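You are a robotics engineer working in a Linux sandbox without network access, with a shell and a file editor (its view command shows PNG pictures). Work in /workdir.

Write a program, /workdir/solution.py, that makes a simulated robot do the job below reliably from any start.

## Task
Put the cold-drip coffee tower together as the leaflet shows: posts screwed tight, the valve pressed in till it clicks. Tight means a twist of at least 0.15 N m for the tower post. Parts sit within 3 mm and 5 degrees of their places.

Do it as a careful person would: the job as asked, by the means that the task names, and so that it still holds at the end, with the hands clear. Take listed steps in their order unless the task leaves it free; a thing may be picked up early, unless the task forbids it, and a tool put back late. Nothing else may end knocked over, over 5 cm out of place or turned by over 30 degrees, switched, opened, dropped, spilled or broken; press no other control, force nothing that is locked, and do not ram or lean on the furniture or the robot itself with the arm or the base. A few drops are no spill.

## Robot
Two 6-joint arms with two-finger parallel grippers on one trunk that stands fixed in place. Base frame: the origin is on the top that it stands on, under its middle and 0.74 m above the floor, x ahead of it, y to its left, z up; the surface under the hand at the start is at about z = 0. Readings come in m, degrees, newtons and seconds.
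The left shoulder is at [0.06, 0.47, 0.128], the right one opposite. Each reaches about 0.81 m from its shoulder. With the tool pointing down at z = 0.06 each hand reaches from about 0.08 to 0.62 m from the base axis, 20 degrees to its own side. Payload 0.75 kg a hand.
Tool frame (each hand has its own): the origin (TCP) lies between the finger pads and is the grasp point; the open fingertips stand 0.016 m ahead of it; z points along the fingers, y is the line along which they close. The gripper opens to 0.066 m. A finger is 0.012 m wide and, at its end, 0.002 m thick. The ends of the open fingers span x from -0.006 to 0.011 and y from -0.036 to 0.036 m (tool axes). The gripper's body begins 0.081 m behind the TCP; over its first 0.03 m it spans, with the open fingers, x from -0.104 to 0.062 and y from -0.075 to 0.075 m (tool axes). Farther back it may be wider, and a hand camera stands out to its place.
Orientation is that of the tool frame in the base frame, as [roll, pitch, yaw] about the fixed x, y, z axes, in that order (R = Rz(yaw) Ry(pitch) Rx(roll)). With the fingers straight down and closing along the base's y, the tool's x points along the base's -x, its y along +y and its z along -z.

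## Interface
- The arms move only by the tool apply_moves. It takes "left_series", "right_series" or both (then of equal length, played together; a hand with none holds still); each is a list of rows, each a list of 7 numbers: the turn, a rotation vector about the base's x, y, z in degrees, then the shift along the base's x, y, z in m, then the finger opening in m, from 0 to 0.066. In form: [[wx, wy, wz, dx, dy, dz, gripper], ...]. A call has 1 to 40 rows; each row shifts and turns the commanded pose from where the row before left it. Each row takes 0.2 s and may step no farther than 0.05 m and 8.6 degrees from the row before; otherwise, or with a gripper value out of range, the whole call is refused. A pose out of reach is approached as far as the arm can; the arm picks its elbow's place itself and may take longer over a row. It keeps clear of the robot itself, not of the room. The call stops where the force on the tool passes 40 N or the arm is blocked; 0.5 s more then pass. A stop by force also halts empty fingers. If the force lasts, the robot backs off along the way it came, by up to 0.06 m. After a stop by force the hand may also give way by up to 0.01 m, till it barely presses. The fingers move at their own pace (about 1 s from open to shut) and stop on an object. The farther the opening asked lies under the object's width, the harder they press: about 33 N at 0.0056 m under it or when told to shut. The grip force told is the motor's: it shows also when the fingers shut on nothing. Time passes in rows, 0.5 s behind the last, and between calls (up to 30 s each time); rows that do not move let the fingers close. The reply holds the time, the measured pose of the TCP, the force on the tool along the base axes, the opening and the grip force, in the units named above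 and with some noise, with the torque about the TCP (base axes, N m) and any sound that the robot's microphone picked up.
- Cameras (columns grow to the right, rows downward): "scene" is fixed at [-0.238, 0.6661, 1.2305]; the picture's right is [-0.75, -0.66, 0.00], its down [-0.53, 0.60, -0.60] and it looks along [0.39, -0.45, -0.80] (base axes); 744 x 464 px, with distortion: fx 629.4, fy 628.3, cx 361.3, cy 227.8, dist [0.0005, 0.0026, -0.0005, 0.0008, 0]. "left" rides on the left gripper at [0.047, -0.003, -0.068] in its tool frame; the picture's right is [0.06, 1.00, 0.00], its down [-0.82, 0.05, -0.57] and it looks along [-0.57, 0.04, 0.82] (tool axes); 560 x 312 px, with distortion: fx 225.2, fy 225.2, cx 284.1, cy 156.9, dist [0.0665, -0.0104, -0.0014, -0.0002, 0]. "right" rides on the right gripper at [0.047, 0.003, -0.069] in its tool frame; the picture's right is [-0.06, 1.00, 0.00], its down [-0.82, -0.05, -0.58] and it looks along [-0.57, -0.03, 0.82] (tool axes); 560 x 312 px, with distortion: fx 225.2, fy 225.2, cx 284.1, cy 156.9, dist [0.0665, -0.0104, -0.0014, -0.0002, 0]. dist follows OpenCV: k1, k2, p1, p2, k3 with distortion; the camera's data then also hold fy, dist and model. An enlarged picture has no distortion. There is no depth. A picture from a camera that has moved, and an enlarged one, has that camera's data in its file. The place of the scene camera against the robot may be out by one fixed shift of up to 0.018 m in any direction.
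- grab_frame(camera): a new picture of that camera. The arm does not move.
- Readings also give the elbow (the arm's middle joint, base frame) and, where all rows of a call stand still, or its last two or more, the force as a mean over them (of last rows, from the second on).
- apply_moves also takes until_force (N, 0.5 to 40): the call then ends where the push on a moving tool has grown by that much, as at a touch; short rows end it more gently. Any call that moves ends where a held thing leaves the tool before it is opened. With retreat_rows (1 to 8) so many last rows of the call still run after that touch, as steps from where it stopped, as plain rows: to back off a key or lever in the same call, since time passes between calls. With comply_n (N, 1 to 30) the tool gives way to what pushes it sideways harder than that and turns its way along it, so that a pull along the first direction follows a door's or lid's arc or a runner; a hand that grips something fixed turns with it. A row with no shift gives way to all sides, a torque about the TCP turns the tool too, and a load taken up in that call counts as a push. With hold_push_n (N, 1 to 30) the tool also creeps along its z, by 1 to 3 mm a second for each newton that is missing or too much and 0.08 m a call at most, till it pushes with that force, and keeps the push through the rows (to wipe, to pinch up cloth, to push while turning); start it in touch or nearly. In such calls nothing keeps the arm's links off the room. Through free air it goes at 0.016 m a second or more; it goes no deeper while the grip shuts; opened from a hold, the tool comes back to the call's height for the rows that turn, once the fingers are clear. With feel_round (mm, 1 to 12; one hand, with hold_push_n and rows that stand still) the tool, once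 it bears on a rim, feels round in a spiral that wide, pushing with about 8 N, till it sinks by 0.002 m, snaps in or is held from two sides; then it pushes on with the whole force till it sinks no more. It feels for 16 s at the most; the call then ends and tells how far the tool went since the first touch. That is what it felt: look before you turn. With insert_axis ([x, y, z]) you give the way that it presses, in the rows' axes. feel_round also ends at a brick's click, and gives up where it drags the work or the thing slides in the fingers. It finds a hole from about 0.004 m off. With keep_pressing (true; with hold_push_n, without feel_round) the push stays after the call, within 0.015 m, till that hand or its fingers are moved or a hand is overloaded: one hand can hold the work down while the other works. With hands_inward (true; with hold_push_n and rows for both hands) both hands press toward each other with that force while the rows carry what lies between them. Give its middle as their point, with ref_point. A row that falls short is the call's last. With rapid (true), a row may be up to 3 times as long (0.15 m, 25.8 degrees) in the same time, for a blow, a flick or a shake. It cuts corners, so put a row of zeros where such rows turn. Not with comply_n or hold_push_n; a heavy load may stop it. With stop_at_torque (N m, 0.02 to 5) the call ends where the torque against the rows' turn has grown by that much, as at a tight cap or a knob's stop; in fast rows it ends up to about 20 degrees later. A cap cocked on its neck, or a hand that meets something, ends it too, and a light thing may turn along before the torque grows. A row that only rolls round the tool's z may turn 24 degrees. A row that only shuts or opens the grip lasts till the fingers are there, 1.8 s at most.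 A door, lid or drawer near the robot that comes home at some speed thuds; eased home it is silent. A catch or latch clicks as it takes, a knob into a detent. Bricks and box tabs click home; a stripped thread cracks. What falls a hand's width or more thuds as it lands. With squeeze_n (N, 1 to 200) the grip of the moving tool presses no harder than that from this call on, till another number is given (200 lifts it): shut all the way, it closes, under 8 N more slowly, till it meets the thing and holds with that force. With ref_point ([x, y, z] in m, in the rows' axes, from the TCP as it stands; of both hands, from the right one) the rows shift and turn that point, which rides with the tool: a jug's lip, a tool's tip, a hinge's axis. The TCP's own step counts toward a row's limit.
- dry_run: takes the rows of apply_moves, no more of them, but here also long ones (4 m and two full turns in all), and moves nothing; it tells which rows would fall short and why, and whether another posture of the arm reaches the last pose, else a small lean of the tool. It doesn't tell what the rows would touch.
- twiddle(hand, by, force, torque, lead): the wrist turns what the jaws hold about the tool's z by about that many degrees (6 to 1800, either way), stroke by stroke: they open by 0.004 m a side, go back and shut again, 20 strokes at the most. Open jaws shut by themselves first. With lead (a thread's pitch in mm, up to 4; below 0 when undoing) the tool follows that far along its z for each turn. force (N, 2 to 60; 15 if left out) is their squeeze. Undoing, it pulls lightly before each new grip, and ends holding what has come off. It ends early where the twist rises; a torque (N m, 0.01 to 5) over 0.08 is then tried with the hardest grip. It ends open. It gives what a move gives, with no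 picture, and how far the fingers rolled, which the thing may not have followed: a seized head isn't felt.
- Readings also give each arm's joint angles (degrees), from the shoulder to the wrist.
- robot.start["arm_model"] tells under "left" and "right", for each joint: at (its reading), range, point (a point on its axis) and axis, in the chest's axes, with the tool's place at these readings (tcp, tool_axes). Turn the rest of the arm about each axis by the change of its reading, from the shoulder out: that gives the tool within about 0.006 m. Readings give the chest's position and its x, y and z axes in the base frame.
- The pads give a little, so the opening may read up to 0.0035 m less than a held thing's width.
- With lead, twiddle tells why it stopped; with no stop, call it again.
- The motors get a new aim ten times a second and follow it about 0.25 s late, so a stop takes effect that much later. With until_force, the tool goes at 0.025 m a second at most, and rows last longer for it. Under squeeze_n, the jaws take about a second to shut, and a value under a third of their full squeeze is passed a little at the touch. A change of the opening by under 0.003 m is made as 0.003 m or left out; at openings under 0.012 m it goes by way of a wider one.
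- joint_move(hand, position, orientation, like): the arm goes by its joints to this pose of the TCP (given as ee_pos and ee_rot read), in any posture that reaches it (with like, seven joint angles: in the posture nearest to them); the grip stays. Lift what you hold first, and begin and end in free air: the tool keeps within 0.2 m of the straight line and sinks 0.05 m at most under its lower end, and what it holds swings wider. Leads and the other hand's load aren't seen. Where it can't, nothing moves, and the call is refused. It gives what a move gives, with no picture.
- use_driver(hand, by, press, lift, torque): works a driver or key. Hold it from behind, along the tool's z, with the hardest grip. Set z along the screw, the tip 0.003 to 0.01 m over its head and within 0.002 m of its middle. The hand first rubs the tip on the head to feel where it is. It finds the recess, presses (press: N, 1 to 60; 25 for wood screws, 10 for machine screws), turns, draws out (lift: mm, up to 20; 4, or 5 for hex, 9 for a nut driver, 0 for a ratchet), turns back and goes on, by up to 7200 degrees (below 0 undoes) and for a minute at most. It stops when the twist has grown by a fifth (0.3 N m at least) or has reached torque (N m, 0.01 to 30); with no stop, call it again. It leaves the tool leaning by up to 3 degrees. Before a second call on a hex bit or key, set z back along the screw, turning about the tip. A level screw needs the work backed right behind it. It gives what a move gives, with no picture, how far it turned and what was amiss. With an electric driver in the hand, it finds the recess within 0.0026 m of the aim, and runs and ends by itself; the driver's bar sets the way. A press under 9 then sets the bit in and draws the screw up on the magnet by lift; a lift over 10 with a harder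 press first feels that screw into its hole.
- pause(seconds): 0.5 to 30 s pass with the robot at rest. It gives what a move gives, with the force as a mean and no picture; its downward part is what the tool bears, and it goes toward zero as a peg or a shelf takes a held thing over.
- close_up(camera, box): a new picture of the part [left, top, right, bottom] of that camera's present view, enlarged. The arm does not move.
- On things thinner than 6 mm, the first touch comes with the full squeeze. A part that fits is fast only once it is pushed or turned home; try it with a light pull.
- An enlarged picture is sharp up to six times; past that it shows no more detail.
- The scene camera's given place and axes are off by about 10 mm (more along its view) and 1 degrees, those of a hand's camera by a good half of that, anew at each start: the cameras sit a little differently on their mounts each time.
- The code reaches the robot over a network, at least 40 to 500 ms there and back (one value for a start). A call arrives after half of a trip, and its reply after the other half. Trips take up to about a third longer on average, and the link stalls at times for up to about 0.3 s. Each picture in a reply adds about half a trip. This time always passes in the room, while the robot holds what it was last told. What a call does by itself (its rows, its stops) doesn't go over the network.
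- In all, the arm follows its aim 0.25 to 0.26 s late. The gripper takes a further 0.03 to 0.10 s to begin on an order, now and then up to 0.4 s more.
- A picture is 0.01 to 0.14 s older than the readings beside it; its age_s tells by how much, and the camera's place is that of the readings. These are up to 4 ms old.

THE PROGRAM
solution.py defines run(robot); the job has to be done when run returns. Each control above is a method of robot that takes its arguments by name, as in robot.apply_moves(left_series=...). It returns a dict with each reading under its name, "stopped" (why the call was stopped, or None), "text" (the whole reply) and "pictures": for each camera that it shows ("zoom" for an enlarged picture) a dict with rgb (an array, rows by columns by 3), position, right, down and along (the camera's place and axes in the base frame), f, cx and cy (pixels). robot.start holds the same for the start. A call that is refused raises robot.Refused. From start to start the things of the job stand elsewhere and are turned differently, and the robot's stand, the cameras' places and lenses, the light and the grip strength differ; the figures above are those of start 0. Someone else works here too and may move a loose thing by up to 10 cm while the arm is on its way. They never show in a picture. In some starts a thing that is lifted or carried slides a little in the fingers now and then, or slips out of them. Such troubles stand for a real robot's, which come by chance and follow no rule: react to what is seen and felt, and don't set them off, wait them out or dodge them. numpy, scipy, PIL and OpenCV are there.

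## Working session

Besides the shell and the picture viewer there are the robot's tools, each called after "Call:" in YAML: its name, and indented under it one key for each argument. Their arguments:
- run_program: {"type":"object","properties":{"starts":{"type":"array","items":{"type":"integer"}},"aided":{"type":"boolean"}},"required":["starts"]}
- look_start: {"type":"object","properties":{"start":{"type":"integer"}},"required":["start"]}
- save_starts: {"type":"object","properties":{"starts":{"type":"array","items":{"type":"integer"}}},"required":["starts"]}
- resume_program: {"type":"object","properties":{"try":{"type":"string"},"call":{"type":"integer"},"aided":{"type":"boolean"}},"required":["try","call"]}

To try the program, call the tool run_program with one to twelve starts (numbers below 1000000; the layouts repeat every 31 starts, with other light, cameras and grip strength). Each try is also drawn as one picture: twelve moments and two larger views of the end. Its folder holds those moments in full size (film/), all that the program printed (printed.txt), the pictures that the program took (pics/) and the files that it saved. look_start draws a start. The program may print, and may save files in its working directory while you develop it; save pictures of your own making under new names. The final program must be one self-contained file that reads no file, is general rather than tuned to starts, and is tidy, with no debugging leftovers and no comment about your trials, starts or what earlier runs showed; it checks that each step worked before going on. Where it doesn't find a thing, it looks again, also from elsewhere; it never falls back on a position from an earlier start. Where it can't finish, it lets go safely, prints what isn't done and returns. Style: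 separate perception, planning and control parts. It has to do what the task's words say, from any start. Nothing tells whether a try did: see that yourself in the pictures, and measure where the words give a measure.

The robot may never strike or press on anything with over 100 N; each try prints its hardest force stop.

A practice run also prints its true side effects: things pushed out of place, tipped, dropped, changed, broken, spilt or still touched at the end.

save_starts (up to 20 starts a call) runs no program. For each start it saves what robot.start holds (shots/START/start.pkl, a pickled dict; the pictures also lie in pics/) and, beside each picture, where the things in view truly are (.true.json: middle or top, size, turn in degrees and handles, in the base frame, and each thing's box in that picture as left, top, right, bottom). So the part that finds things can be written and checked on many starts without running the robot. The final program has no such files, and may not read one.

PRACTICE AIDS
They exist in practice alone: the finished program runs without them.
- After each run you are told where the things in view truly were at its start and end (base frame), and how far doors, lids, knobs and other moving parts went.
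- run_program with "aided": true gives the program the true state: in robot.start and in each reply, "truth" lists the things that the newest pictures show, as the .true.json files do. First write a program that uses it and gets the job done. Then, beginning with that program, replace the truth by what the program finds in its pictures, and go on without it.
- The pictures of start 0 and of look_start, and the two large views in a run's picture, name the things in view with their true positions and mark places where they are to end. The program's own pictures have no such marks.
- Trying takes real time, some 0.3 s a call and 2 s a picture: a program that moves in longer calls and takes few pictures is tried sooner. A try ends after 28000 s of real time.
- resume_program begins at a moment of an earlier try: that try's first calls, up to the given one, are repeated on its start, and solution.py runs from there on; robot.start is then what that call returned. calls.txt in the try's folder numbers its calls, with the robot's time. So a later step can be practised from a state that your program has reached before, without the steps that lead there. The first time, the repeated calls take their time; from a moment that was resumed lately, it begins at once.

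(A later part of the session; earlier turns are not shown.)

```bash
cd /workdir && cat src/30_vision.py src/35_search.py
```

```text
# ======================================================================================
# PERCEPTION
# ======================================================================================

# Each material's colours against the white table: weight, then mean and spread of `colour_features`.
COLOURS = [
    (TABLE, 0.15, 0.01, 0.04, -0.53, 0.023, 0.018, 0.032, -0.103, -0.103, 0.365),
    (TABLE, 0.85, 0.00, 0.00, 0.01, 0.019, 0.010, 0.027, -0.052, -0.078, 0.123),
    (WALNUT, 0.71, 0.54, 0.59, -3.19, 0.147, 0.178, 0.059, 0.240, 0.080, 0.264),
    (WALNUT, 0.29, 0.59, 0.72, -2.60, 0.198, 0.268, 0.065, 0.025, 0.078, 0.328),
    (BRASS, 0.16, 0.64, 0.98, -3.50, 0.285, 0.385, 0.289, 0.234, 0.328, 0.088),
    (BRASS, 0.37, 0.56, 1.56, -2.22, 0.105, 0.275, 0.207, 0.041, 0.289, 0.316),
    (BRASS, 0.48, 0.50, 1.66, -1.43, 0.074, 0.339, 0.254, 0.012, 0.260, 0.292),
    (MAPLE, 0.20, 0.37, 0.90, -1.40, 0.087, 0.172, 0.092, -0.463, -0.043, 0.346),
    (MAPLE, 0.80, 0.29, 0.78, -0.30, 0.076, 0.101, 0.058, -0.154, -0.036, 0.093),
    (OAK, 0.25, 0.46, 0.99, -2.23, 0.079, 0.170, 0.099, 0.126, 0.346, 0.427),
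    (OAK, 0.75, 0.46, 1.09, -0.89, 0.046, 0.065, 0.058, -0.202, 0.017, 0.239),
    (CLAY, 1.00, 1.21, 1.35, -1.76, 0.133, 0.186, 0.060, -0.040, 0.105, 0.252),
    (SLATE, 1.00, -0.11, -0.20, -2.68, 0.049, 0.048, 0.053, -0.120, -0.065, 0.274),
    (BLACK, 1.00, 0.00, -0.04, -3.48, 0.039, 0.020, 0.056, -0.017, -0.027, 0.215),
    (STEEL, 0.75, 0.02, 0.08, -1.74, 0.041, 0.030, 0.043, -0.079, -0.119, 0.308),
    (STEEL, 0.25, 0.01, 0.08, -0.97, 0.033, 0.017, 0.033, 0.035, -0.109, 0.272),
    (GLASS, 0.23, -0.21, -0.04, -0.67, 0.099, 0.081, 0.055, -0.242, 0.084, 0.247),
    (GLASS, 0.77, -0.20, -0.07, -0.48, 0.075, 0.032, 0.029, 0.107, -0.010, 0.255),
]
WHITE = 200
EDGE_CHANNEL = len(MATERIALS)
UNCLAIMED_CHANNEL = EDGE_CHANNEL + 2
GAMMA = 2.2
LEVELS = 5


def colour_features(rgb):
    """Redness, yellowness and brightness on a log scale, of colours whose white is WHITE."""
    red, green, blue = np.moveaxis(np.log((rgb / WHITE) ** GAMMA + 0.015), -1, 0)
    return np.stack([red - green, (red + green) / 2 - blue, green], axis=-1)


@functools.cache
def material_table():
    """For every colour (six bits a channel), how likely it is to be each material."""
    levels = np.arange(64) * 4 + 1.5
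    colours = np.stack(np.meshgrid(levels, levels, levels, indexing="ij"), axis=-1).reshape(-1, 3)
    features = colour_features(colours).astype(np.float32)
    density = np.full((len(MATERIALS), len(colours)), 1e-9, np.float32)
    density[PLAIN] = 0.02
    for material, weight, *numbers in COLOURS:
        spread = np.zeros((3, 3), np.float32)
        spread[np.tril_indices(3)] = numbers[3:]
        misfit = np.sum(((features - np.float32(numbers[:3])) @ np.linalg.inv(spread).T) ** 2, axis=1)
        density[material] += weight / np.linalg.det(spread) * (1 + misfit / 6) ** -4.5
    return np.ascontiguousarray((255 * density / density.sum(axis=0)).astype(np.uint8).T)


def mosaic(pictures):
    """One picture made of several close-ups that a camera took from the same place."""
    focal = max(picture["f"] for picture in pictures)
    scales = [focal / picture["f"] for picture in pictures]
    starts = np.array([-scale * np.array([p["cx"], p["cy"]]) for scale, p in zip(scales, pictures)])
    ends = starts + [scale * (np.array(p["rgb"].shape[1::-1]) - 1) for scale, p in zip(scales, pictures)]
    origin = starts.min(axis=0)
    width, height = (ends.max(axis=0) - origin).astype(int)
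    rgb = np.zeros((height, width, 3), np.uint8)
    for picture, scale, start in zip(pictures, scales, starts):
        cv2.warpAffine(picture["rgb"], np.column_stack([scale * np.eye(2), start - origin]), (width, height), rgb,
                       cv2.INTER_CUBIC, cv2.BORDER_TRANSPARENT)
    return dict(pictures[0], rgb=rgb, f=focal, cx=-origin[0], cy=-origin[1])


class View:
    """A picture without distortion, with the maps that shapes are matched against."""

    def __init__(self, picture):
        self.picture, self.rgb, self.focal = picture, picture["rgb"], picture["f"]
        self.centre = np.array([picture["cx"], picture["cy"]])
        self.size = np.array(self.rgb.shape[1::-1])
        self.light = cv2.GaussianBlur(255 * (self.rgb.astype(np.float32) / 255) ** GAMMA, (0, 0), 0.7)
        self.white = np.full(3, float(WHITE))
        self._maps = {}

    def project(self, points):
        return self.centre + self.focal * points[..., :2] / np.maximum(points[..., 2:], 1e-3)

    def rays(self, pixels):
        return np.column_stack([(pixels - self.centre) / self.focal, np.ones(len(pixels))])

    def shows(self, points):
        pixels = self.project(points)
        return (points[..., Z] > 0.02) & np.all((pixels > 3) & (pixels < self.size - 4), axis=-1)

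    def balance(self, camera, usual):
        """Takes the picture's white from the table; where too little of that shows, the usual white."""
        rows, columns = np.mgrid[2:self.size[1]:8, 2:self.size[0]:8].reshape(2, -1)
        rays = self.rays(np.column_stack([columns, rows])) @ camera[:3, :3].T
        ground = camera[:2, 3] - rays[:, :2] * camera[Z, 3] / np.minimum(rays[:, Z:], -1e-3)
        colours = self.rgb[rows, columns].astype(float)
        pale = (colours.min(axis=1) > 0.72 * colours.max(axis=1)) & (colours[:, 1] > 0.55 * usual[1])
        colours = colours[pale & np.all((ground > WORK_AREA[0]) & (ground < WORK_AREA[1]), axis=1)]
        self.white = usual
        if len(colours) > 0.1 * len(rows):
            low, high = np.percentile(colours[:, 1], [50, 85])
            self.white = colours[(colours[:, 1] >= low) & (colours[:, 1] <= high)].mean(axis=0)

    def level_for(self, shape, pose):
        """The coarseness at which the shape is some seventy pixels across."""
        radius = self.focal * min(shape.radius, 0.07) / max(pose[Z, 3], 0.05)
        return int(np.clip(np.log2(radius / 25), 0, 3))

    def maps(self, level):
        """Evidence for each material and for edges in each direction, framed by a border of zeros."""
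        if level not in self._maps:
            size = tuple(self.size // 2 ** level)
            rgb = cv2.resize(self.rgb, size, interpolation=cv2.INTER_AREA)
            code = np.minimum(rgb * np.float32(WHITE / 4 / self.white), 63).astype(np.int32) @ np.int32([4096, 64, 1])
            materials = material_table()[code].astype(np.float32) / 255 - 0.3
            tone = cv2.GaussianBlur(np.sqrt(rgb.astype(np.float32) + 10) * 20, (0, 0), 0.8)
            across, down = cv2.Sobel(tone, -1, 1, 0) / 8, cv2.Sobel(tone, -1, 0, 1) / 8
            xx, xy, yy = (np.einsum("ijk,ijk->ij", a, b) for a, b in ((across, across), (across, down), (down, down)))
            strength = cv2.dilate(xx + yy, np.ones((3, 3))) + 12
            stack = np.dstack([materials, (xx - yy) / strength, 2 * xy / strength, rgb.any(axis=2)]).astype(np.float32)
            stack = cv2.copyMakeBorder(cv2.GaussianBlur(stack, (0, 0), 0.7), 1, 1, 1, 1, cv2.BORDER_CONSTANT)
            self._maps[level] = (100 * stack).astype(np.int8)
        return self._maps[level]

    def claim(self, shape, pose):
        """Takes the evidence that a known shape accounts for out of the maps."""
        channels = [GLASS] if shape.clear else slice(None)
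        for solid in shape.bulk:
            points = carry(pose, solid.skin(solid.radius / 4))
            pixels = self.project(points[points[:, Z] > 0.005]).clip(-10000, 10000)
            for level in range(LEVELS if len(pixels) > 2 else 0):
                maps = self.maps(level)
                outline = np.int32((cv2.convexHull(np.float32(pixels)) + 0.5) / 2 ** level + 1)
                covered = cv2.fillConvexPoly(np.zeros(maps.shape[:2], np.uint8), outline, 1) > 0
                cells = maps[covered]
                cells[:, channels] = cells[:, UNCLAIMED_CHANNEL] = 0
                maps[covered] = cells

    def cells(self, pixels, level):
        """Where pixels lie in the maps of a level, as flat indices."""
        rows, columns = self.maps(level).shape[:2]
        scale = (self.size // 2 ** level) / self.size
        column = np.clip((pixels[..., 0] + 0.5) * scale[0] + 1, 0, columns - 1).astype(np.int32)
        row = np.clip((pixels[..., 1] + 0.5) * scale[1] + 1, 0, rows - 1).astype(np.int32)
        return row * columns + column

    def evidence(self, pixels, channels, level):
        maps = self.maps(level)
        return maps.ravel()[self.cells(pixels, level) * maps.shape[2] + channels] * np.float32(0.01)

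    def edges_across(self, pixels, normals, reach):
        """The offsets and strengths of the picture's edges on short lines through the pixels."""
        offsets = np.arange(-reach - 1, reach + 1.01, 0.5)
        lines = pixels[:, None] + offsets[:, None] * normals[:, None]
        profile = 0
        for aside in (-1.4, 0, 1.4):
            spots = (lines + aside * normals[:, None, ::-1] * [-1, 1]).astype(np.float32)
            profile = profile + cv2.remap(self.light, spots[..., 0], spots[..., 1], cv2.INTER_CUBIC,
                                          borderMode=cv2.BORDER_REPLICATE) / 3
        slope = length(profile[:, 2:] - profile[:, :-2])
        before, here, after = slope[:, :-2], slope[:, 1:-1], slope[:, 2:]
        refinement = np.clip(0.25 * (before - after) / np.minimum(before - 2 * here + after, -1e-6), -0.25, 0.25)
        brightness = cv2.blur(profile.max(axis=2), (7, 1))[:, 2:-2]
        contrast = here * (150 / (brightness + 15)) ** 0.77 / GAMMA
        return offsets[2:-2] + refinement, np.where((here > before) & (here >= after), contrast, 0)


def hidden(points, blockers):
    """Which points (camera axes) lie behind one of the blockers, each a shape and its pose."""
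    result = np.zeros(len(points), bool)
    if len(points):
        middle = unit(points.mean(axis=0))
        cone = np.arccos(np.clip(unit(points) @ middle, -1, 1)).max()
        for shape, pose in blockers:
            centre = pose[:3, :3] @ shape.centre + pose[:3, 3]
            distance = length(centre)
            if distance > shape.radius:
                if np.arccos(np.clip(centre @ middle / distance, -1, 1)) > cone + np.arcsin(shape.radius / distance):
                    continue
            reach, _ = shape.hit(inverse(pose)[:3, 3], points @ pose[:3, :3])
            result |= reach < 1 - 0.7 * MM / length(points)
    return result


def visible_edges(view, shape, pose, blockers, gap):
    """Edge points about `gap` pixels apart that the camera can see, and the share that they make up."""
    depth = max(carry(pose, shape.centre[None])[0, Z], 0.05)
    edges = shape.edges(inverse(pose)[:3, 3], max(gap * depth / view.focal, shape.radius / 25))
    total = max(len(edges), 1)
    edges = edges.only(view.shows(carry(pose, edges.points)))
    edges = edges.only(~hidden(carry(pose, edges.points + 0.5 * MM * edges.normals), blockers))
    return edges, len(edges) / total


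def edge_normals(view, edges, pose):
    """The edge points' pixels, and the outward normals of the edges there."""
    pixels = view.project(carry(pose, edges.points))
    along = view.project(carry(pose, edges.points + 1e-5 * edges.tangents)) - pixels
    outward = view.project(carry(pose, edges.points + 1e-5 * edges.normals)) - pixels
    normals = unit(along[:, ::-1] * [1, -1])
    return pixels, normals * np.where(np.sum(normals * outward, axis=1) < 0, -1, 1)[:, None]


class Template:
    """What a shape should look like in a view: weighted samples of materials and edges."""
    GRID = 30

    def __init__(self, view, shape, pose, blockers):
        self.view, self.level = view, view.level_for(shape, pose)
        edges, self.share = visible_edges(view, shape, pose, blockers, 4 * 2 ** self.level)
        _, normals = edge_normals(view, edges, pose)
        weights = np.where(edges.outline, 1.0, 0.5)
        weights *= self.share / max(weights.sum(), 1)
        points, materials, amounts = self._regions(shape, pose, blockers)
        self.points = np.vstack([points, edges.points, edges.points])
        self.channels = np.concatenate([materials, np.repeat([EDGE_CHANNEL, EDGE_CHANNEL + 1], len(edges))])
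        self.weights = np.concatenate([amounts, weights * (normals[:, 0] ** 2 - normals[:, 1] ** 2),
                                       weights * 2 * normals[:, 0] * normals[:, 1]]).astype(np.float32)

    def _regions(self, shape, pose, blockers):
        """Samples inside the outline count for the shape; the same materials just outside, against it."""
        skin = carry(pose, shape.coloured)
        outline = self.view.project(skin[skin[:, Z] > 0.02]).clip(-self.view.size, 2 * self.view.size)
        if len(outline) < 3:
            return np.zeros((0, 3)), np.zeros(0, int), np.zeros(0)
        step = max(np.sqrt(np.prod(np.ptp(outline, axis=0))) / self.GRID, 1.0)
        axes = [np.arange(low - 4 * step, high + 4 * step, step) for low, high in zip(outline.min(0), outline.max(0))]
        grid = np.stack(np.meshgrid(*axes), axis=-1)
        rays = self.view.rays(grid.reshape(-1, 2))
        reach, materials = shape.hit(inverse(pose)[:3, 3], rays @ pose[:3, :3])
        inside = np.isfinite(reach)
        if not inside.any():
            return np.zeros((0, 3)), np.zeros(0, int), np.zeros(0)
        apart, nearest = ndimage.distance_transform_edt(~inside.reshape(grid.shape[:2]), return_indices=True)
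        nearest = np.ravel_multi_index(nearest, grid.shape[:2]).ravel()
        points, materials = rays * reach[nearest, None], materials[nearest]
        counts = np.bincount(materials[inside], minlength=len(MATERIALS))
        weights = np.where(materials == PLAIN, 0, np.maximum(counts[materials], 1) ** -0.35)
        around = (apart.ravel() > 0) & (apart.ravel() < 3.1)
        weights *= inside / max(weights[inside].sum(), 1e-9) - 0.6 * around / max(weights[around].sum(), 1e-9)
        keep = np.flatnonzero((weights != 0) & self.view.shows(points))
        keep = keep[~hidden(points[keep], blockers)]
        if len(keep) > 300:
            few = np.random.default_rng(0).choice(keep, 300, replace=False)
            weights[few] *= len(keep) / 300
            keep = few
        return carry(inverse(pose), points[keep]), materials[keep], weights[keep]

    def score(self, poses, coarser=0):
        """How well the picture bears the shape out at each pose; over 1 for a clear, whole view."""
        pixels = self.view.project(carry(np.float32(poses), np.float32(self.points)))
        return self.view.evidence(pixels, self.channels, self.level + coarser) @ self.weights

    def open_share(self, pose):
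        """The share of the shape that is in the picture and not claimed by others."""
        inner = (self.weights > 0) & (self.channels < EDGE_CHANNEL)
        pixels = self.view.project(carry(pose, self.points[inner]))
        return self.view.evidence(pixels, UNCLAIMED_CHANNEL, self.level) @ self.weights[inner]


def nudged_many(pose, nudges):
    poses = np.tile(pose, (len(nudges), 1, 1))
    poses[:, :3, :3] = Rotation.from_rotvec(nudges[:, 3:]).as_matrix() @ pose[:3, :3]
    poses[:, :3, 3] += nudges[:, :3]
    return poses


def best_pose(score, pose, spread, rounds=5, draws=500):
    """Climbs a score from a pose of the given spread, by drawing poses ever closer to the best ones."""
    random = np.random.default_rng(0)
    root = np.linalg.cholesky(spread + 1e-12 * np.eye(6))
    kept, width = np.zeros((1, 6)), 1.2
    for step in range(rounds):
        trial = kept[random.integers(len(kept), size=draws)] + width * random.standard_normal((draws, 6))
        trial[:len(kept)] = kept
        values = score(nudged_many(pose, trial @ root.T), step < rounds / 3) - 0.004 * np.sum(trial ** 2, axis=1)
        kept = trial[np.argsort(-values)[:max(4, 24 >> step)]]
        width *= 0.33 if step == 0 else 0.55
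    return nudged(pose, root @ kept[0])


@dataclass
class Match:
    """A shape's fit to a view. The picture asks that `weights` times a nudge of `pose` be `pull`."""
    pose: np.ndarray
    weights: np.ndarray
    pull: np.ndarray
    support: float      # the share of the visible edges that the picture has too
    share: float        # the share of the edges that are visible


def fit_edges(view, shape, guess, spread, pose, blockers, first_blur):
    """Settles the shape's edges on the picture's, starting at `pose` and mindful of `guess` and its spread."""
    prior = linalg.block_diag(np.linalg.inv(spread + 1e-12 * np.eye(6)), 1 / 0.35 ** 2)
    rough = max(0.6, 0.12 * MM * view.focal / pose[Z, 3])
    blurs = np.geomspace(max(first_blur, 1.5 * rough), rough, 5)
    swelling = 0.0
    for stage, blur in enumerate(blurs):
        if stage in (0, 3):
            edges, share = visible_edges(view, shape, pose, blockers, 3.5)
            if len(edges) < 12:
                return None
        points = carry(pose, edges.points)
        pixels, normals = edge_normals(view, edges, pose)
        across = np.column_stack([normals, -np.sum(normals * points[:, :2], axis=1) / points[:, Z]])
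        across *= view.focal / points[:, Z:]
        slopes = np.column_stack([across, np.cross(points - pose[:3, 3], across), edges.outline])
        offsets, contrast = view.edges_across(pixels, normals, np.ceil(3 * blur + 1))
        trust = contrast ** 2 / (contrast ** 2 + (3.5 if shape.clear else 6) ** 2)
        so_far = np.append(nudge_between(guess, pose), 0)
        step = np.append(np.zeros(6), swelling)
        for _ in range(5):
            votes = trust * np.exp(-0.5 * ((offsets - (slopes @ step)[:, None]) / blur) ** 2)
            total = votes.sum(axis=1)
            target = (votes * offsets).sum(axis=1) / (total + 1e-9)
            weight = total / (total + 0.25) / blur ** 2 * min(1, 100 / len(edges))
            information, demand = slopes.T @ (slopes * weight[:, None]), slopes.T @ (weight * target)
            step = np.linalg.solve(information + prior, demand - prior @ so_far)
        fitted_from, pose, swelling = pose, nudged(pose, step[:6]), step[6]
    importance = np.where(edges.outline, 1.0, 0.3)
    support = np.average(np.minimum(votes.max(axis=1) / 0.5, 1), weights=importance)
    coupling = information[:6, 6] / (information[6, 6] + prior[6, 6])
    information, demand = information[:6, :6] - np.outer(coupling, information[6, :6]), demand[:6] - coupling * demand[6]
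    floor = np.diag(np.array([0.1 * MM, 0.1 * MM, 0.1 * MM + 0.001 * pose[Z, 3], *[0.1 * DEG] * 3]) ** 2)
    softening = np.linalg.inv(np.eye(6) + information @ floor)
    values, axes = np.linalg.eigh(softening @ information)
    values = np.maximum(values, 1e-3)
    return Match(fitted_from, np.sqrt(values)[:, None] * axes.T, axes.T @ softening @ demand / np.sqrt(values),
                 float(support), share)


def match_shape(view, shape, guess, spread, blockers):
    """Finds the shape near a guessed pose (camera axes) of the given spread."""
    pose = guess
    scale = view.focal / max(guess[Z, 3], 0.05)
    doubt = scale * np.sqrt(max(spread[X, X], spread[Y, Y]) + shape.radius ** 2 * np.trace(spread[3:, 3:]) / 6)
    grain = 2 ** view.level_for(shape, guess)
    if doubt > 1.5 * grain:
        for width in (1, 0.3) if doubt > 6 * grain else (1,):
            template = Template(view, shape, pose, blockers if width < 1 or doubt < 6 * grain else [])
            if template.share < 0.1:
                return None
            pose = best_pose(template.score, pose, spread * width ** 2, draws=1500 if doubt > 12 * grain else 400)
    return fit_edges(view, shape, guess, spread, pose, blockers, min(doubt, 1.7 * grain))




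@dataclass
class Find:
    """A place (base frame) at which a picture seems to show a shape."""
    shape: Shape
    pose: np.ndarray
    score: float
    support: float = 0.0


def on_table(shape, attitude):
    """The pose with this attitude at which the shape just touches the table, its centre over the origin."""
    x, y, _ = attitude[:3, :3] @ shape.centre
    return shift(-x, -y, -carry(attitude, shape.skin)[:, Z].min()) @ attitude


@functools.cache
def resting_tilts(shape):
    """The tilts at which a shape can rest on the table, upright first."""
    if not shape.round:
        return [0.0, np.pi] if shape in (DARK_SHELF, PALE_SHELF) else [0.0]
    profile = shape.solids[0].profile
    section = np.vstack([profile, profile * [-1, 1]])
    middle = np.array([0, np.average(shape.skin[:, Z])])
    hull = ConvexHull(section)
    tilts = {0.0}
    for (start, end), (outward, upward, _) in zip(section[hull.simplices], hull.equations):
        if outward > -1e-6 and (middle - start) @ (end - start) > 0 and (middle - end) @ (start - end) > 0:
            tilts.add(round(abs(np.arctan2(outward, -upward)), 3))
    return sorted(tilts)


def attitudes(shape, tilts):
    """Poses on the table at these tilts, turned every way that looks different."""
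    yaws = np.arange(0, 360, 20 if shape.round else 12) * DEG
    return [on_table(shape, turn(Z, yaw) @ turn(Y, tilt))
            for tilt in tilts for yaw in (yaws[:1] if shape.round and np.sin(tilt) < 0.01 else yaws)]


def in_work_area(points):
    return np.all((points[..., :2] > WORK_AREA[0]) & (points[..., :2] < WORK_AREA[1]), axis=-1)


def patches(view, camera, shape, height, count):
    """The middles of the patches of a shape's main colour, as points at that height over the table."""
    solid = next(solid for solid in shape.solids if shape.colour in solid.materials)
    level = 2 if view.size[0] > 800 else 1
    evidence = np.maximum(view.maps(level)[1:-1, 1:-1, shape.colour], 0).astype(np.float32) / 70
    size = view.focal * solid.radius / length(camera[:3, 3] * [0, 0, 1.3]) / 2 ** level
    smooth = cv2.GaussianBlur(evidence, (0, 0), max(0.3 * size, 1), borderType=cv2.BORDER_CONSTANT)
    rows, columns = np.nonzero((smooth == ndimage.maximum_filter(smooth, int(0.7 * size) + 3)) & (smooth > 0.12))
    rays = view.rays((np.column_stack([columns, rows]) + 0.5) * 2 ** level - 0.5) @ camera[:3, :3].T
    points = camera[:3, 3] + rays * (height - camera[Z, 3]) / np.minimum(rays[:, Z:], -1e-3)
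    order = np.argsort(-smooth[rows, columns])
    return solid, points[order][in_work_area(points[order])][:count]


def search(view, camera, shape, tilts, count):
    """The likeliest places of a shape that rests at one of the tilts; `camera` is the view's pose."""
    to_camera = inverse(camera)
    ways = attitudes(shape, tilts)
    solid, points = patches(view, camera, shape, min(shape.centre[Z], 0.04), count)
    reach = max(0.5 * solid.radius, 0.02)
    steps = np.linspace(-reach, reach, 11)
    grid = shift(*np.array(np.meshgrid(steps, steps)).reshape(2, -1))
    finds = []
    for point in points:
        rough = []
        for way in ways:
            pose = shift(*(point - carry(way, solid.centre[None])[0])[:2]) @ way
            template = Template(view, shape, to_camera @ pose, [])
            scores = template.score(to_camera @ grid @ pose, coarser=1)
            rough.append(Find(shape, grid[scores.argmax()] @ pose, scores.max()))
        rough.sort(key=lambda find: -find.score)
        finds += [polished(view, camera, find) for find in rough[:3] if find.score > max(0.15, 0.7 * rough[0].score)]
    return finds


def polished(view, camera, find):
    """A rough find, moved to where it fits best."""
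    shape, pose = find.shape, inverse(camera) @ find.pose
    lean = 7 * DEG if shape in (DARK_SHELF, PALE_SHELF) or tilt_of(find.pose) > 0.1 else 1 * DEG
    step = max(0.08 * min(shape.radius, 0.1), 3 * MM)
    axes = np.kron(np.eye(2), camera[:3, :3].T)
    spread = axes @ np.diag([step, step, 3 * MM + 0.6 * lean * shape.radius, lean, lean, 6 * DEG]) ** 2 @ axes.T
    for width in (1, 0.3):
        pose = best_pose(Template(view, shape, pose, []).score, pose, spread * width ** 2, draws=300)
    match = fit_edges(view, shape, pose, spread, pose, [], 2 ** view.level_for(shape, pose))
    return Find(shape, camera @ (match.pose if match else pose), find.score, match.support if match else 0.0)


def merit(view, camera, find):
    """How sure a find is, judged on the part of it that nothing else accounts for."""
    pose = inverse(camera) @ find.pose
    template = Template(view, find.shape, pose, [])
    share = template.open_share(pose)
    score = template.score(pose[None])[0] / max(share, 0.6)
    return 0.6 * score + 0.4 * min(find.support / max(share, 0.6), 1) - 0.1 * (tilt_of(find.pose) > 0.3)


def surest(finds, shapes, enough):
    """The best find, once the listed shapes are shared out over the places where something was found."""
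    centres = np.array([carry(find.pose, find.shape.centre[None])[0] for find in finds])
    sites = np.argmax(length(centres[:, None, :2] - centres[:, :2]) < 0.025, axis=1)
    margins = np.array([[(find.score - enough) * (find.shape is shape) for find in finds] for shape in shapes])
    table = np.stack([np.max(margins * (sites == site), axis=1).clip(0) for site in range(len(finds))], axis=1)
    row, site = max(zip(*linear_sum_assignment(table, maximize=True)), key=lambda pair: table[pair])
    return finds[np.argmax(margins[row] * (sites == site))] if table[row, site] > 0 else None


def identify(view, camera, shapes):
    """Finds as many of the listed shapes as the picture shows: large before small, upright before toppled."""
    missing, found = list(shapes), []
    for smallest, enough, toppled in ((0.08, 0.8, False), (0.08, 0.68, True), (0, 0.84, False), (0, 0.72, True)):
        finds = [find for shape in dict.fromkeys(missing) if shape.radius > smallest
                 for find in search(view, camera, shape, resting_tilts(shape)[:None if toppled else 1],
                                    4 + 2 * missing.count(shape))]
        while finds:
            for find in finds:
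                find.score = merit(view, camera, find)
            best = surest(finds, missing, enough)
            if best is None:
                break
            found.append(best)
            missing.remove(best.shape)
            view.claim(best.shape, inverse(camera) @ best.pose)
            finds = [find for find in finds if find.shape in missing and find is not best and find.score > 0.4]
    return found
```

```bash
cd /workdir && cat src/40_estimate.py src/45_world.py
```

```text
@dataclass(eq=False)
class Unknown:
    """Some numbers that are believed to be near zero, within `doubt`."""
    doubt: np.ndarray
    value: np.ndarray
    index: np.ndarray


def moved_to(slopes, lever):
    """Slopes of a nudge, restated for an origin that lies `lever` away."""
    moved = slopes.copy()
    moved[:3] -= cross_matrix(lever) @ slopes[3:]
    return moved


class Place:
    """A pose, given against a parent place up to an unknown nudge."""

    def __init__(self, parent, nominal, unknown=None):
        self.parent, self.nominal, self.unknown = parent, nominal, unknown

    @property
    def local(self):
        return nudged(self.nominal, self.unknown.value) if self.unknown else self.nominal

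    def locate(self, known):
        """The pose in the base frame, the slopes of its nudge, and the unknowns' indices that these are for."""
        if self not in known:
            known[self] = self._locate(known)
        return known[self]

    def _locate(self, known):
        parent, slopes, index = (np.eye(4), np.zeros((6, 0)), np.zeros(0, int))
        if self.parent:
            parent, slopes, index = self.parent.locate(known)
        pose = parent @ self.local
        slopes = moved_to(slopes, pose[:3, 3] - parent[:3, 3])
        if self.unknown:
            slopes = np.hstack([slopes, np.kron(np.eye(2), parent[:3, :3])])
            index = np.concatenate([index, self.unknown.index])
        return pose, slopes, index

    @property
    def pose(self):
        return self.locate({})[0]


class Flaws:
    """How an arm truly stands against its readings: its foot is a little off, and so is each joint."""
    FOOT = [2.5 * MM, 2 * MM, 0.8 * MM, 0.1 * DEG, 0.2 * DEG, 0.3 * DEG]
    JOINTS = np.array([0.8, 0.7, 0.7, 2.5, 1.8, 2.5]) * DEG

    def __init__(self, hand, estimate):
        self.hand = hand
        self.foot = Place(None, np.eye(4), estimate.unknown(self.FOOT))
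        self.offsets = estimate.unknown(self.JOINTS)

    def links(self, q):
        """The true poses of the links and the tool at these readings."""
        return list(self.foot.local @ np.array(link_poses(self.hand, q + self.offsets.value)))

    def readings(self, tool):
        """The readings at which the tool truly has this pose."""
        return joints_for(self.hand, inverse(self.foot.local) @ tool) - self.offsets.value


class Stance(Place):
    """The tool's true place at one reading of the joints; its own nudge is what the flaws don't explain."""
    DOUBT = [0.25 * MM] * 3 + [0.08 * DEG] * 3

    def __init__(self, flaws, q, estimate):
        super().__init__(flaws.foot, None, estimate.unknown(self.DOUBT))
        self.flaws, self.q = flaws, q

    def _locate(self, known):
        foot, slopes, index = self.parent.locate(known)
        links = self.flaws.links(self.q)
        tcp = links[-1][:3, 3]
        slopes = np.hstack([moved_to(slopes, tcp - foot[:3, 3]), joint_twists(links, tcp), np.eye(6)])
        index = np.concatenate([index, self.flaws.offsets.index, self.unknown.index])
        return nudged(links[-1], self.unknown.value), slopes, index


def relate(viewer, place, known):
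    """One place in another's axes: the pose, the slopes of its nudge, and their unknowns' indices."""
    viewer_pose, viewer_slopes, viewer_index = viewer.locate(known)
    pose, slopes, index = place.locate(known)
    slopes = np.hstack([slopes, -moved_to(viewer_slopes, pose[:3, 3] - viewer_pose[:3, 3])])
    index, column = np.unique(np.concatenate([index, viewer_index]), return_inverse=True)
    slopes = np.kron(np.eye(2), viewer_pose[:3, :3].T) @ slopes @ np.eye(len(index))[column]
    return inverse(viewer_pose) @ pose, slopes, index


@dataclass(eq=False)
class Sighting:
    camera: Place
    place: Place
    match: Match
    thing: object
    misfit: float = 0.0


class Estimate:
    """The least-squares account of all sightings: where things are, and how arms and cameras err."""

    def __init__(self):
        self.unknowns, self.sightings = [], []
        self.covariance = np.zeros((0, 0))

    def unknown(self, doubt):
        doubt = np.array(doubt, float)
        self.unknowns.append(Unknown(doubt, 0 * doubt, len(self.covariance) + np.arange(len(doubt))))
        self.covariance = linalg.block_diag(self.covariance, np.diag(doubt ** 2))
        return self.unknowns[-1]

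    def expect(self, viewer, place):
        """One place's pose in another's axes, and the spread of that."""
        pose, slopes, index = relate(viewer, place, {})
        return pose, slopes @ self.covariance[np.ix_(index, index)] @ slopes.T

    def _residual(self, sighting, known):
        pose, slopes, index = relate(sighting.camera, sighting.place, known)
        match = sighting.match
        residual = match.weights @ nudge_between(match.pose, pose, sighting.thing.shape.round) - match.pull
        return residual, match.weights @ slopes, index

    def add(self, sighting, limit):
        """Takes a sighting in at once, unless it goes against what is known by more than the limit."""
        residual, slopes, index = self._residual(sighting, {})
        shared = self.covariance[:, index] @ slopes.T
        expected = np.linalg.inv(slopes @ shared[index] + np.eye(6))
        sighting.misfit = residual @ expected @ residual
        if sighting.misfit > limit:
            return False
        self.sightings.append(sighting)
        self.covariance -= shared @ expected @ shared.T
        self._step(-shared @ expected @ residual)
        return True

    def _step(self, step):
        for unknown in self.unknowns:
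            unknown.value = unknown.value + step[unknown.index]

    def solve(self, rounds=2):
        """Weighs all sightings anew, giving less weight to those that disagree with the rest."""
        doubt = np.concatenate([unknown.doubt for unknown in self.unknowns])
        for _ in range(rounds):
            information = np.diag(doubt ** -2.0)
            demand = -np.concatenate([unknown.value for unknown in self.unknowns]) / doubt ** 2
            known = {}
            for sighting in self.sightings:
                residual, slopes, index = self._residual(sighting, known)
                sighting.misfit = residual @ residual
                weighted = slopes.T / (1 + (sighting.misfit / 20) ** 2)
                information[np.ix_(index, index)] += weighted @ slopes
                demand[index] -= weighted @ residual
            scale = np.outer(doubt, doubt)
            self.covariance = np.linalg.inv(information * scale) * scale
            self._step(self.covariance @ demand)




def camera_pose(picture):
    left, _, right = np.linalg.svd(np.column_stack([picture["right"], picture["down"], picture["along"]]))
    return frame(left @ right, picture["position"])


def doubt(along, up, lean, spin):
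    """A doubt about a pose, from millimetres along and across a level face and degrees of lean and spin."""
    return np.array([along * MM, along * MM, up * MM, lean * DEG, lean * DEG, spin * DEG])


class Camera:
    """A camera's mount, on the stand or on a hand, and its lens."""

    def __init__(self, name, link, estimate):
        picture = link.reading["pictures"][name]
        self.lens = View(picture)
        self.white = self.lens.white
        self.mount = camera_pose(picture)
        if name in HANDS:
            self.mount = inverse(link.tool(name)) @ self.mount
        self.unknown = estimate.unknown(doubt(4.5, 7, 0.45, 0.45) if name in HANDS else doubt(13, 13, 0.9, 0.9))

    def box_round(self, points):
        """The part of the camera's view that shows the points (camera axes), in the view's proportions."""
        size = self.lens.size
        pixels = self.lens.project(points[points[:, Z] > 0.02]).clip(0, size)
        if len(pixels) == 0:
            return [0, 0, *size.tolist()]
        half = size / 2 * np.clip(1.15 * np.max(np.ptp(pixels, axis=0) / size), 1 / 6, 1)
        middle = np.clip((pixels.min(axis=0) + pixels.max(axis=0)) / 2, half, size - half)
        return np.concatenate([middle - half, middle + half]).round().astype(int).tolist()


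@dataclass(eq=False)
class Thing:
    """A thing on the table, in a hand or seated on another thing; or one whose place is not known."""
    shape: Shape
    bearer: object = None       # None for the table, a hand's name, or a Thing
    nominal: np.ndarray = None  # the pose of its pivot in the bearer's axes
    unknown: Unknown = None
    pivot: np.ndarray = None
    last_seen: np.ndarray = None

    @property
    def known(self):
        return self.nominal is not None

    @property
    def seated(self):
        return isinstance(self.bearer, Thing)

    def place_on(self, parent):
        return Place(Place(parent, self.nominal, self.unknown), shift(*-self.pivot))

    @property
    def local(self):
        return self.place_on(None).pose


@dataclass(eq=False)
class Shot:
    """A view, with the places that the camera and the hands had when it was taken."""
    name: str
    view: View
    camera: Place
    stances: dict
    openings: dict
    verdicts: dict = field(default_factory=dict)


class World:
    """What is known of the things and of the robot's own flaws, and the means to find out more."""
    SLACK = np.diag(doubt(0.4, 0.4, 0.3, 0.3)) ** 2
    GATE = 45

    def __init__(self, link, shapes):
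        self.link, self.estimate = link, Estimate()
        self.flaws = {hand: Flaws(hand, self.estimate) for hand in HANDS}
        self.cameras = {name: Camera(name, link, self.estimate) for name in ("scene", *HANDS)}
        self.finger_errors = {hand: self.estimate.unknown(doubt(0.5, 1.2, 0.5, 0.5)) for hand in HANDS}
        self.things = [Thing(shape) for shape in shapes]
        self._stances = {}

    # Where things are

    def links(self, hand):
        return self.flaws[hand].links(self.link.joints(hand))

    def tool(self, hand):
        return self.links(hand)[-1]

    def mount(self, name):
        return nudged(self.cameras[name].mount, self.cameras[name].unknown.value)

    def pose(self, thing):
        """The pose of a thing, a hand or (for None) the table."""
        if isinstance(thing, Thing):
            return self.pose(thing.bearer) @ thing.local
        return self.tool(thing) if thing else np.eye(4)

    def held_by(self, hand):
        return next((thing for thing in self.things if thing.bearer == hand), None)

    def root(self, thing):
        return self.root(thing.bearer) if thing.seated else thing

    def placed(self):
        return [thing for thing in self.things if self.root(thing).known]

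    def lost(self):
        return [thing for thing in self.things if not thing.known]

    def assume(self, thing, pose, how_far, bearer=None, pivot=None):
        """Starts afresh on a thing's place: near this pose, borne by the bearer, turning about the pivot."""
        thing.bearer, thing.pivot = bearer, thing.shape.centre if pivot is None else pivot
        thing.nominal = inverse(self.pose(bearer)) @ pose @ shift(*thing.pivot)
        thing.unknown = self.estimate.unknown(how_far)

    def assume_loose(self, thing, pose, along, spin=3):
        """As `assume`, for a thing that stands flat on the table or else lies some other way."""
        shelf_like = thing.shape in (DARK_SHELF, PALE_SHELF)
        if tilt_of(pose) < 7 * DEG and abs(pose[Z, 3]) < 10 * MM and not shelf_like:
            flat = shift(*pose[:2, 3]) @ turn(Z, np.arctan2(pose[Y, X], pose[X, X]))
            self.assume(thing, flat, doubt(along, 0.15, 0.08, spin), pivot=np.zeros(3))
        else:
            self.assume(thing, pose, doubt(along, min(along, 8), min(along, 6), max(spin, min(along, 6))))

    def loosen(self, thing, how_far):
        """Allows for a thing having moved a little on its bearer."""
        self.assume(thing, self.pose(thing), how_far, thing.bearer, thing.pivot)

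    def stands_flat(self, thing):
        pose = self.pose(thing)
        return thing.bearer is None and tilt_of(pose) < 0.5 * DEG and abs(pose[Z, 3]) < 0.6 * MM

    def lose(self, thing):
        thing.last_seen = carry(self.pose(thing), thing.shape.centre[None])[0]
        thing.bearer = thing.nominal = None

    # Taking pictures

    def photograph(self, name, points=None):
        """A close-up round the points (base frame), or of all that the camera sees."""
        camera = self.cameras[name]
        to_camera = inverse(self.pose(name if name in HANDS else None) @ self.mount(name))
        box = camera.box_round(np.zeros((0, 3)) if points is None else carry(to_camera, points))
        return self._shot(name, self.link.close_up(name, box))

    def panorama(self):
        """The whole work area as the scene camera sees it, put together from close-ups."""
        lens, pose = self.cameras["scene"].lens, self.mount("scene")
        corners = np.array(list(itertools.product(*WORK_AREA.T, (0, 0.12))))
        pixels = lens.project(carry(inverse(pose), corners)).clip(0, lens.size)
        low, span = pixels.min(axis=0), np.ptp(pixels, axis=0)
        magnification = 950 * length(pose[:3, 3] - corners.mean(axis=0)) / lens.focal
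        counts = np.ceil(span * magnification / lens.size - 0.25).clip(1).astype(int)
        tile = np.minimum(lens.size * (np.max(span / counts / lens.size) + 0.01), lens.size)
        starts = np.linspace(low, low + span - tile, counts.max()).clip(0, lens.size - tile)
        starts = [np.linspace(starts[0, k], starts[-1, k], counts[k]) for k in (X, Y)]
        boxes = [np.concatenate([start, start + tile]).astype(int).tolist() for start in itertools.product(*starts)]
        return self._shot("scene", mosaic([self.link.close_up("scene", box) for box in boxes]))

    def _shot(self, name, picture):
        for hand in HANDS:
            q = self.link.joints(hand)
            if hand not in self._stances or np.abs(q - self._stances[hand].q).max() > 0.2 * DEG:
                self._stances[hand] = Stance(self.flaws[hand], q, self.estimate)
        camera, view = self.cameras[name], View(picture)
        place = Place(self._stances.get(name), camera.mount, camera.unknown)
        view.balance(place.pose, camera.white)
        camera.white = view.white
        return Shot(name, view, place, dict(self._stances), {hand: self.link.opening(hand) for hand in HANDS})

    def _place(self, thing, shot):
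        if isinstance(thing, Thing):
            return thing.place_on(self._place(thing.bearer, shot))
        return shot.stances.get(thing)

    def surroundings(self, shot, but=None):
        """The robot and the known things as shapes and poses in the shot's camera axes."""
        items = FIXTURES + [(thing.shape, self._place(thing, shot).pose) for thing in self.placed() if thing is not but]
        for hand, stance in shot.stances.items():
            shapes = arm_shapes(self.flaws[hand].links(stance.q), shot.openings[hand])
            items += shapes[-2:] if hand == shot.name else shapes
        to_camera = inverse(shot.camera.pose)
        return [(shape, to_camera @ pose) for shape, pose in items]

    # Reading pictures

    def observe(self, shot, thing):
        """True if the shot shows the thing where it is expected, False if not, None if it can't tell."""
        if (thing, thing.unknown) not in shot.verdicts or not shot.verdicts[thing, thing.unknown]:
            shot.verdicts[thing, thing.unknown] = self._observe(shot, thing)
        return shot.verdicts[thing, thing.unknown]

    def _observe(self, shot, thing):
        place, shape = self._place(thing, shot), thing.shape
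        guess, spread = self.estimate.expect(shot.camera, place)
        points = carry(guess, shape.skin)
        if shot.view.shows(points).mean() < 0.2 or shot.view.focal * shape.radius < 13 * length(points[0]):
            return None
        blockers = [item for item in self.surroundings(shot, thing) if not item[0].clear]
        for slack in (self.SLACK, 30 * self.SLACK):
            match = match_shape(shot.view, shape, guess, spread + slack, blockers)
            if match is None or match.share < 0.25:
                return None
            if match.support > 0.55 and self.estimate.add(Sighting(shot.camera, place, match, thing), self.GATE):
                return True
            if match.share < 0.55:
                return None
        return False

    def review(self, shot, first=()):
        """Observes all known things, the given ones first and the largest next; returns the verdicts."""
        things = sorted(self.placed(), key=lambda thing: (thing not in first, thing.shape.clear, -thing.shape.radius))
        furniture = (LEAFLET, RACK, BLOCK)
        return {thing: self.observe(shot, thing) for thing in things if thing.shape not in furniture}

    def look(self, name, things, around=()):
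        """Takes a close-up of the things and of the points around, and reviews it."""
        points = np.vstack([carry(self.pose(thing), thing.shape.skin) for thing in things] + list(around))
        shot = self.photograph(name, points)
        return shot, self.review(shot, things)

    def observe_fingers(self, shot):
        """Ties a hand's camera to its fingertips."""
        ends, roots = fingers(shot.openings[shot.name])
        place = Place(shot.stances[shot.name], np.eye(4), self.finger_errors[shot.name])
        guess, spread = self.estimate.expect(shot.camera, place)
        match = match_shape(shot.view, ends, guess, spread + self.SLACK, [(roots, guess)])
        return bool(match and match.support > 0.5
                    and self.estimate.add(Sighting(shot.camera, place, match, Thing(ends)), self.GATE))

    def find(self, shots, things=None, along=15):
        """Searches the shots for the lost things, and keeps each find that the shots bear out."""
        for shot in shots:
            lost = [thing for thing in things or self.things if not thing.known]
            if not lost:
                return
            view = View(shot.view.picture)
            view.white = shot.view.white
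            for shape, pose in self.surroundings(shot):
                view.claim(shape, pose)
            for find in identify(view, shot.camera.pose, [thing.shape for thing in lost]):
                thing = next(thing for thing in lost if thing.shape is find.shape and not thing.known)
                self.assume_loose(thing, find.pose, along)
                self.confirm(sorted(shots, key=lambda other: other is not shot), [thing])

    def confirm(self, shots, things=None):
        """Forgets the things that the shots speak against."""
        for thing in things or self.placed():
            verdicts = [self.observe(shot, thing) for shot in shots]
            if verdicts.count(False) > max(verdicts.count(True) - 1, 0):
                self.disown(thing)

    def disown(self, thing):
        """Forgets a find that turned out wrong, along with what was concluded from it."""
        self.estimate.sightings = [sighting for sighting in self.estimate.sightings
                                   if sighting.thing is not thing]
        self.lose(thing)
        self.estimate.solve(1)
```

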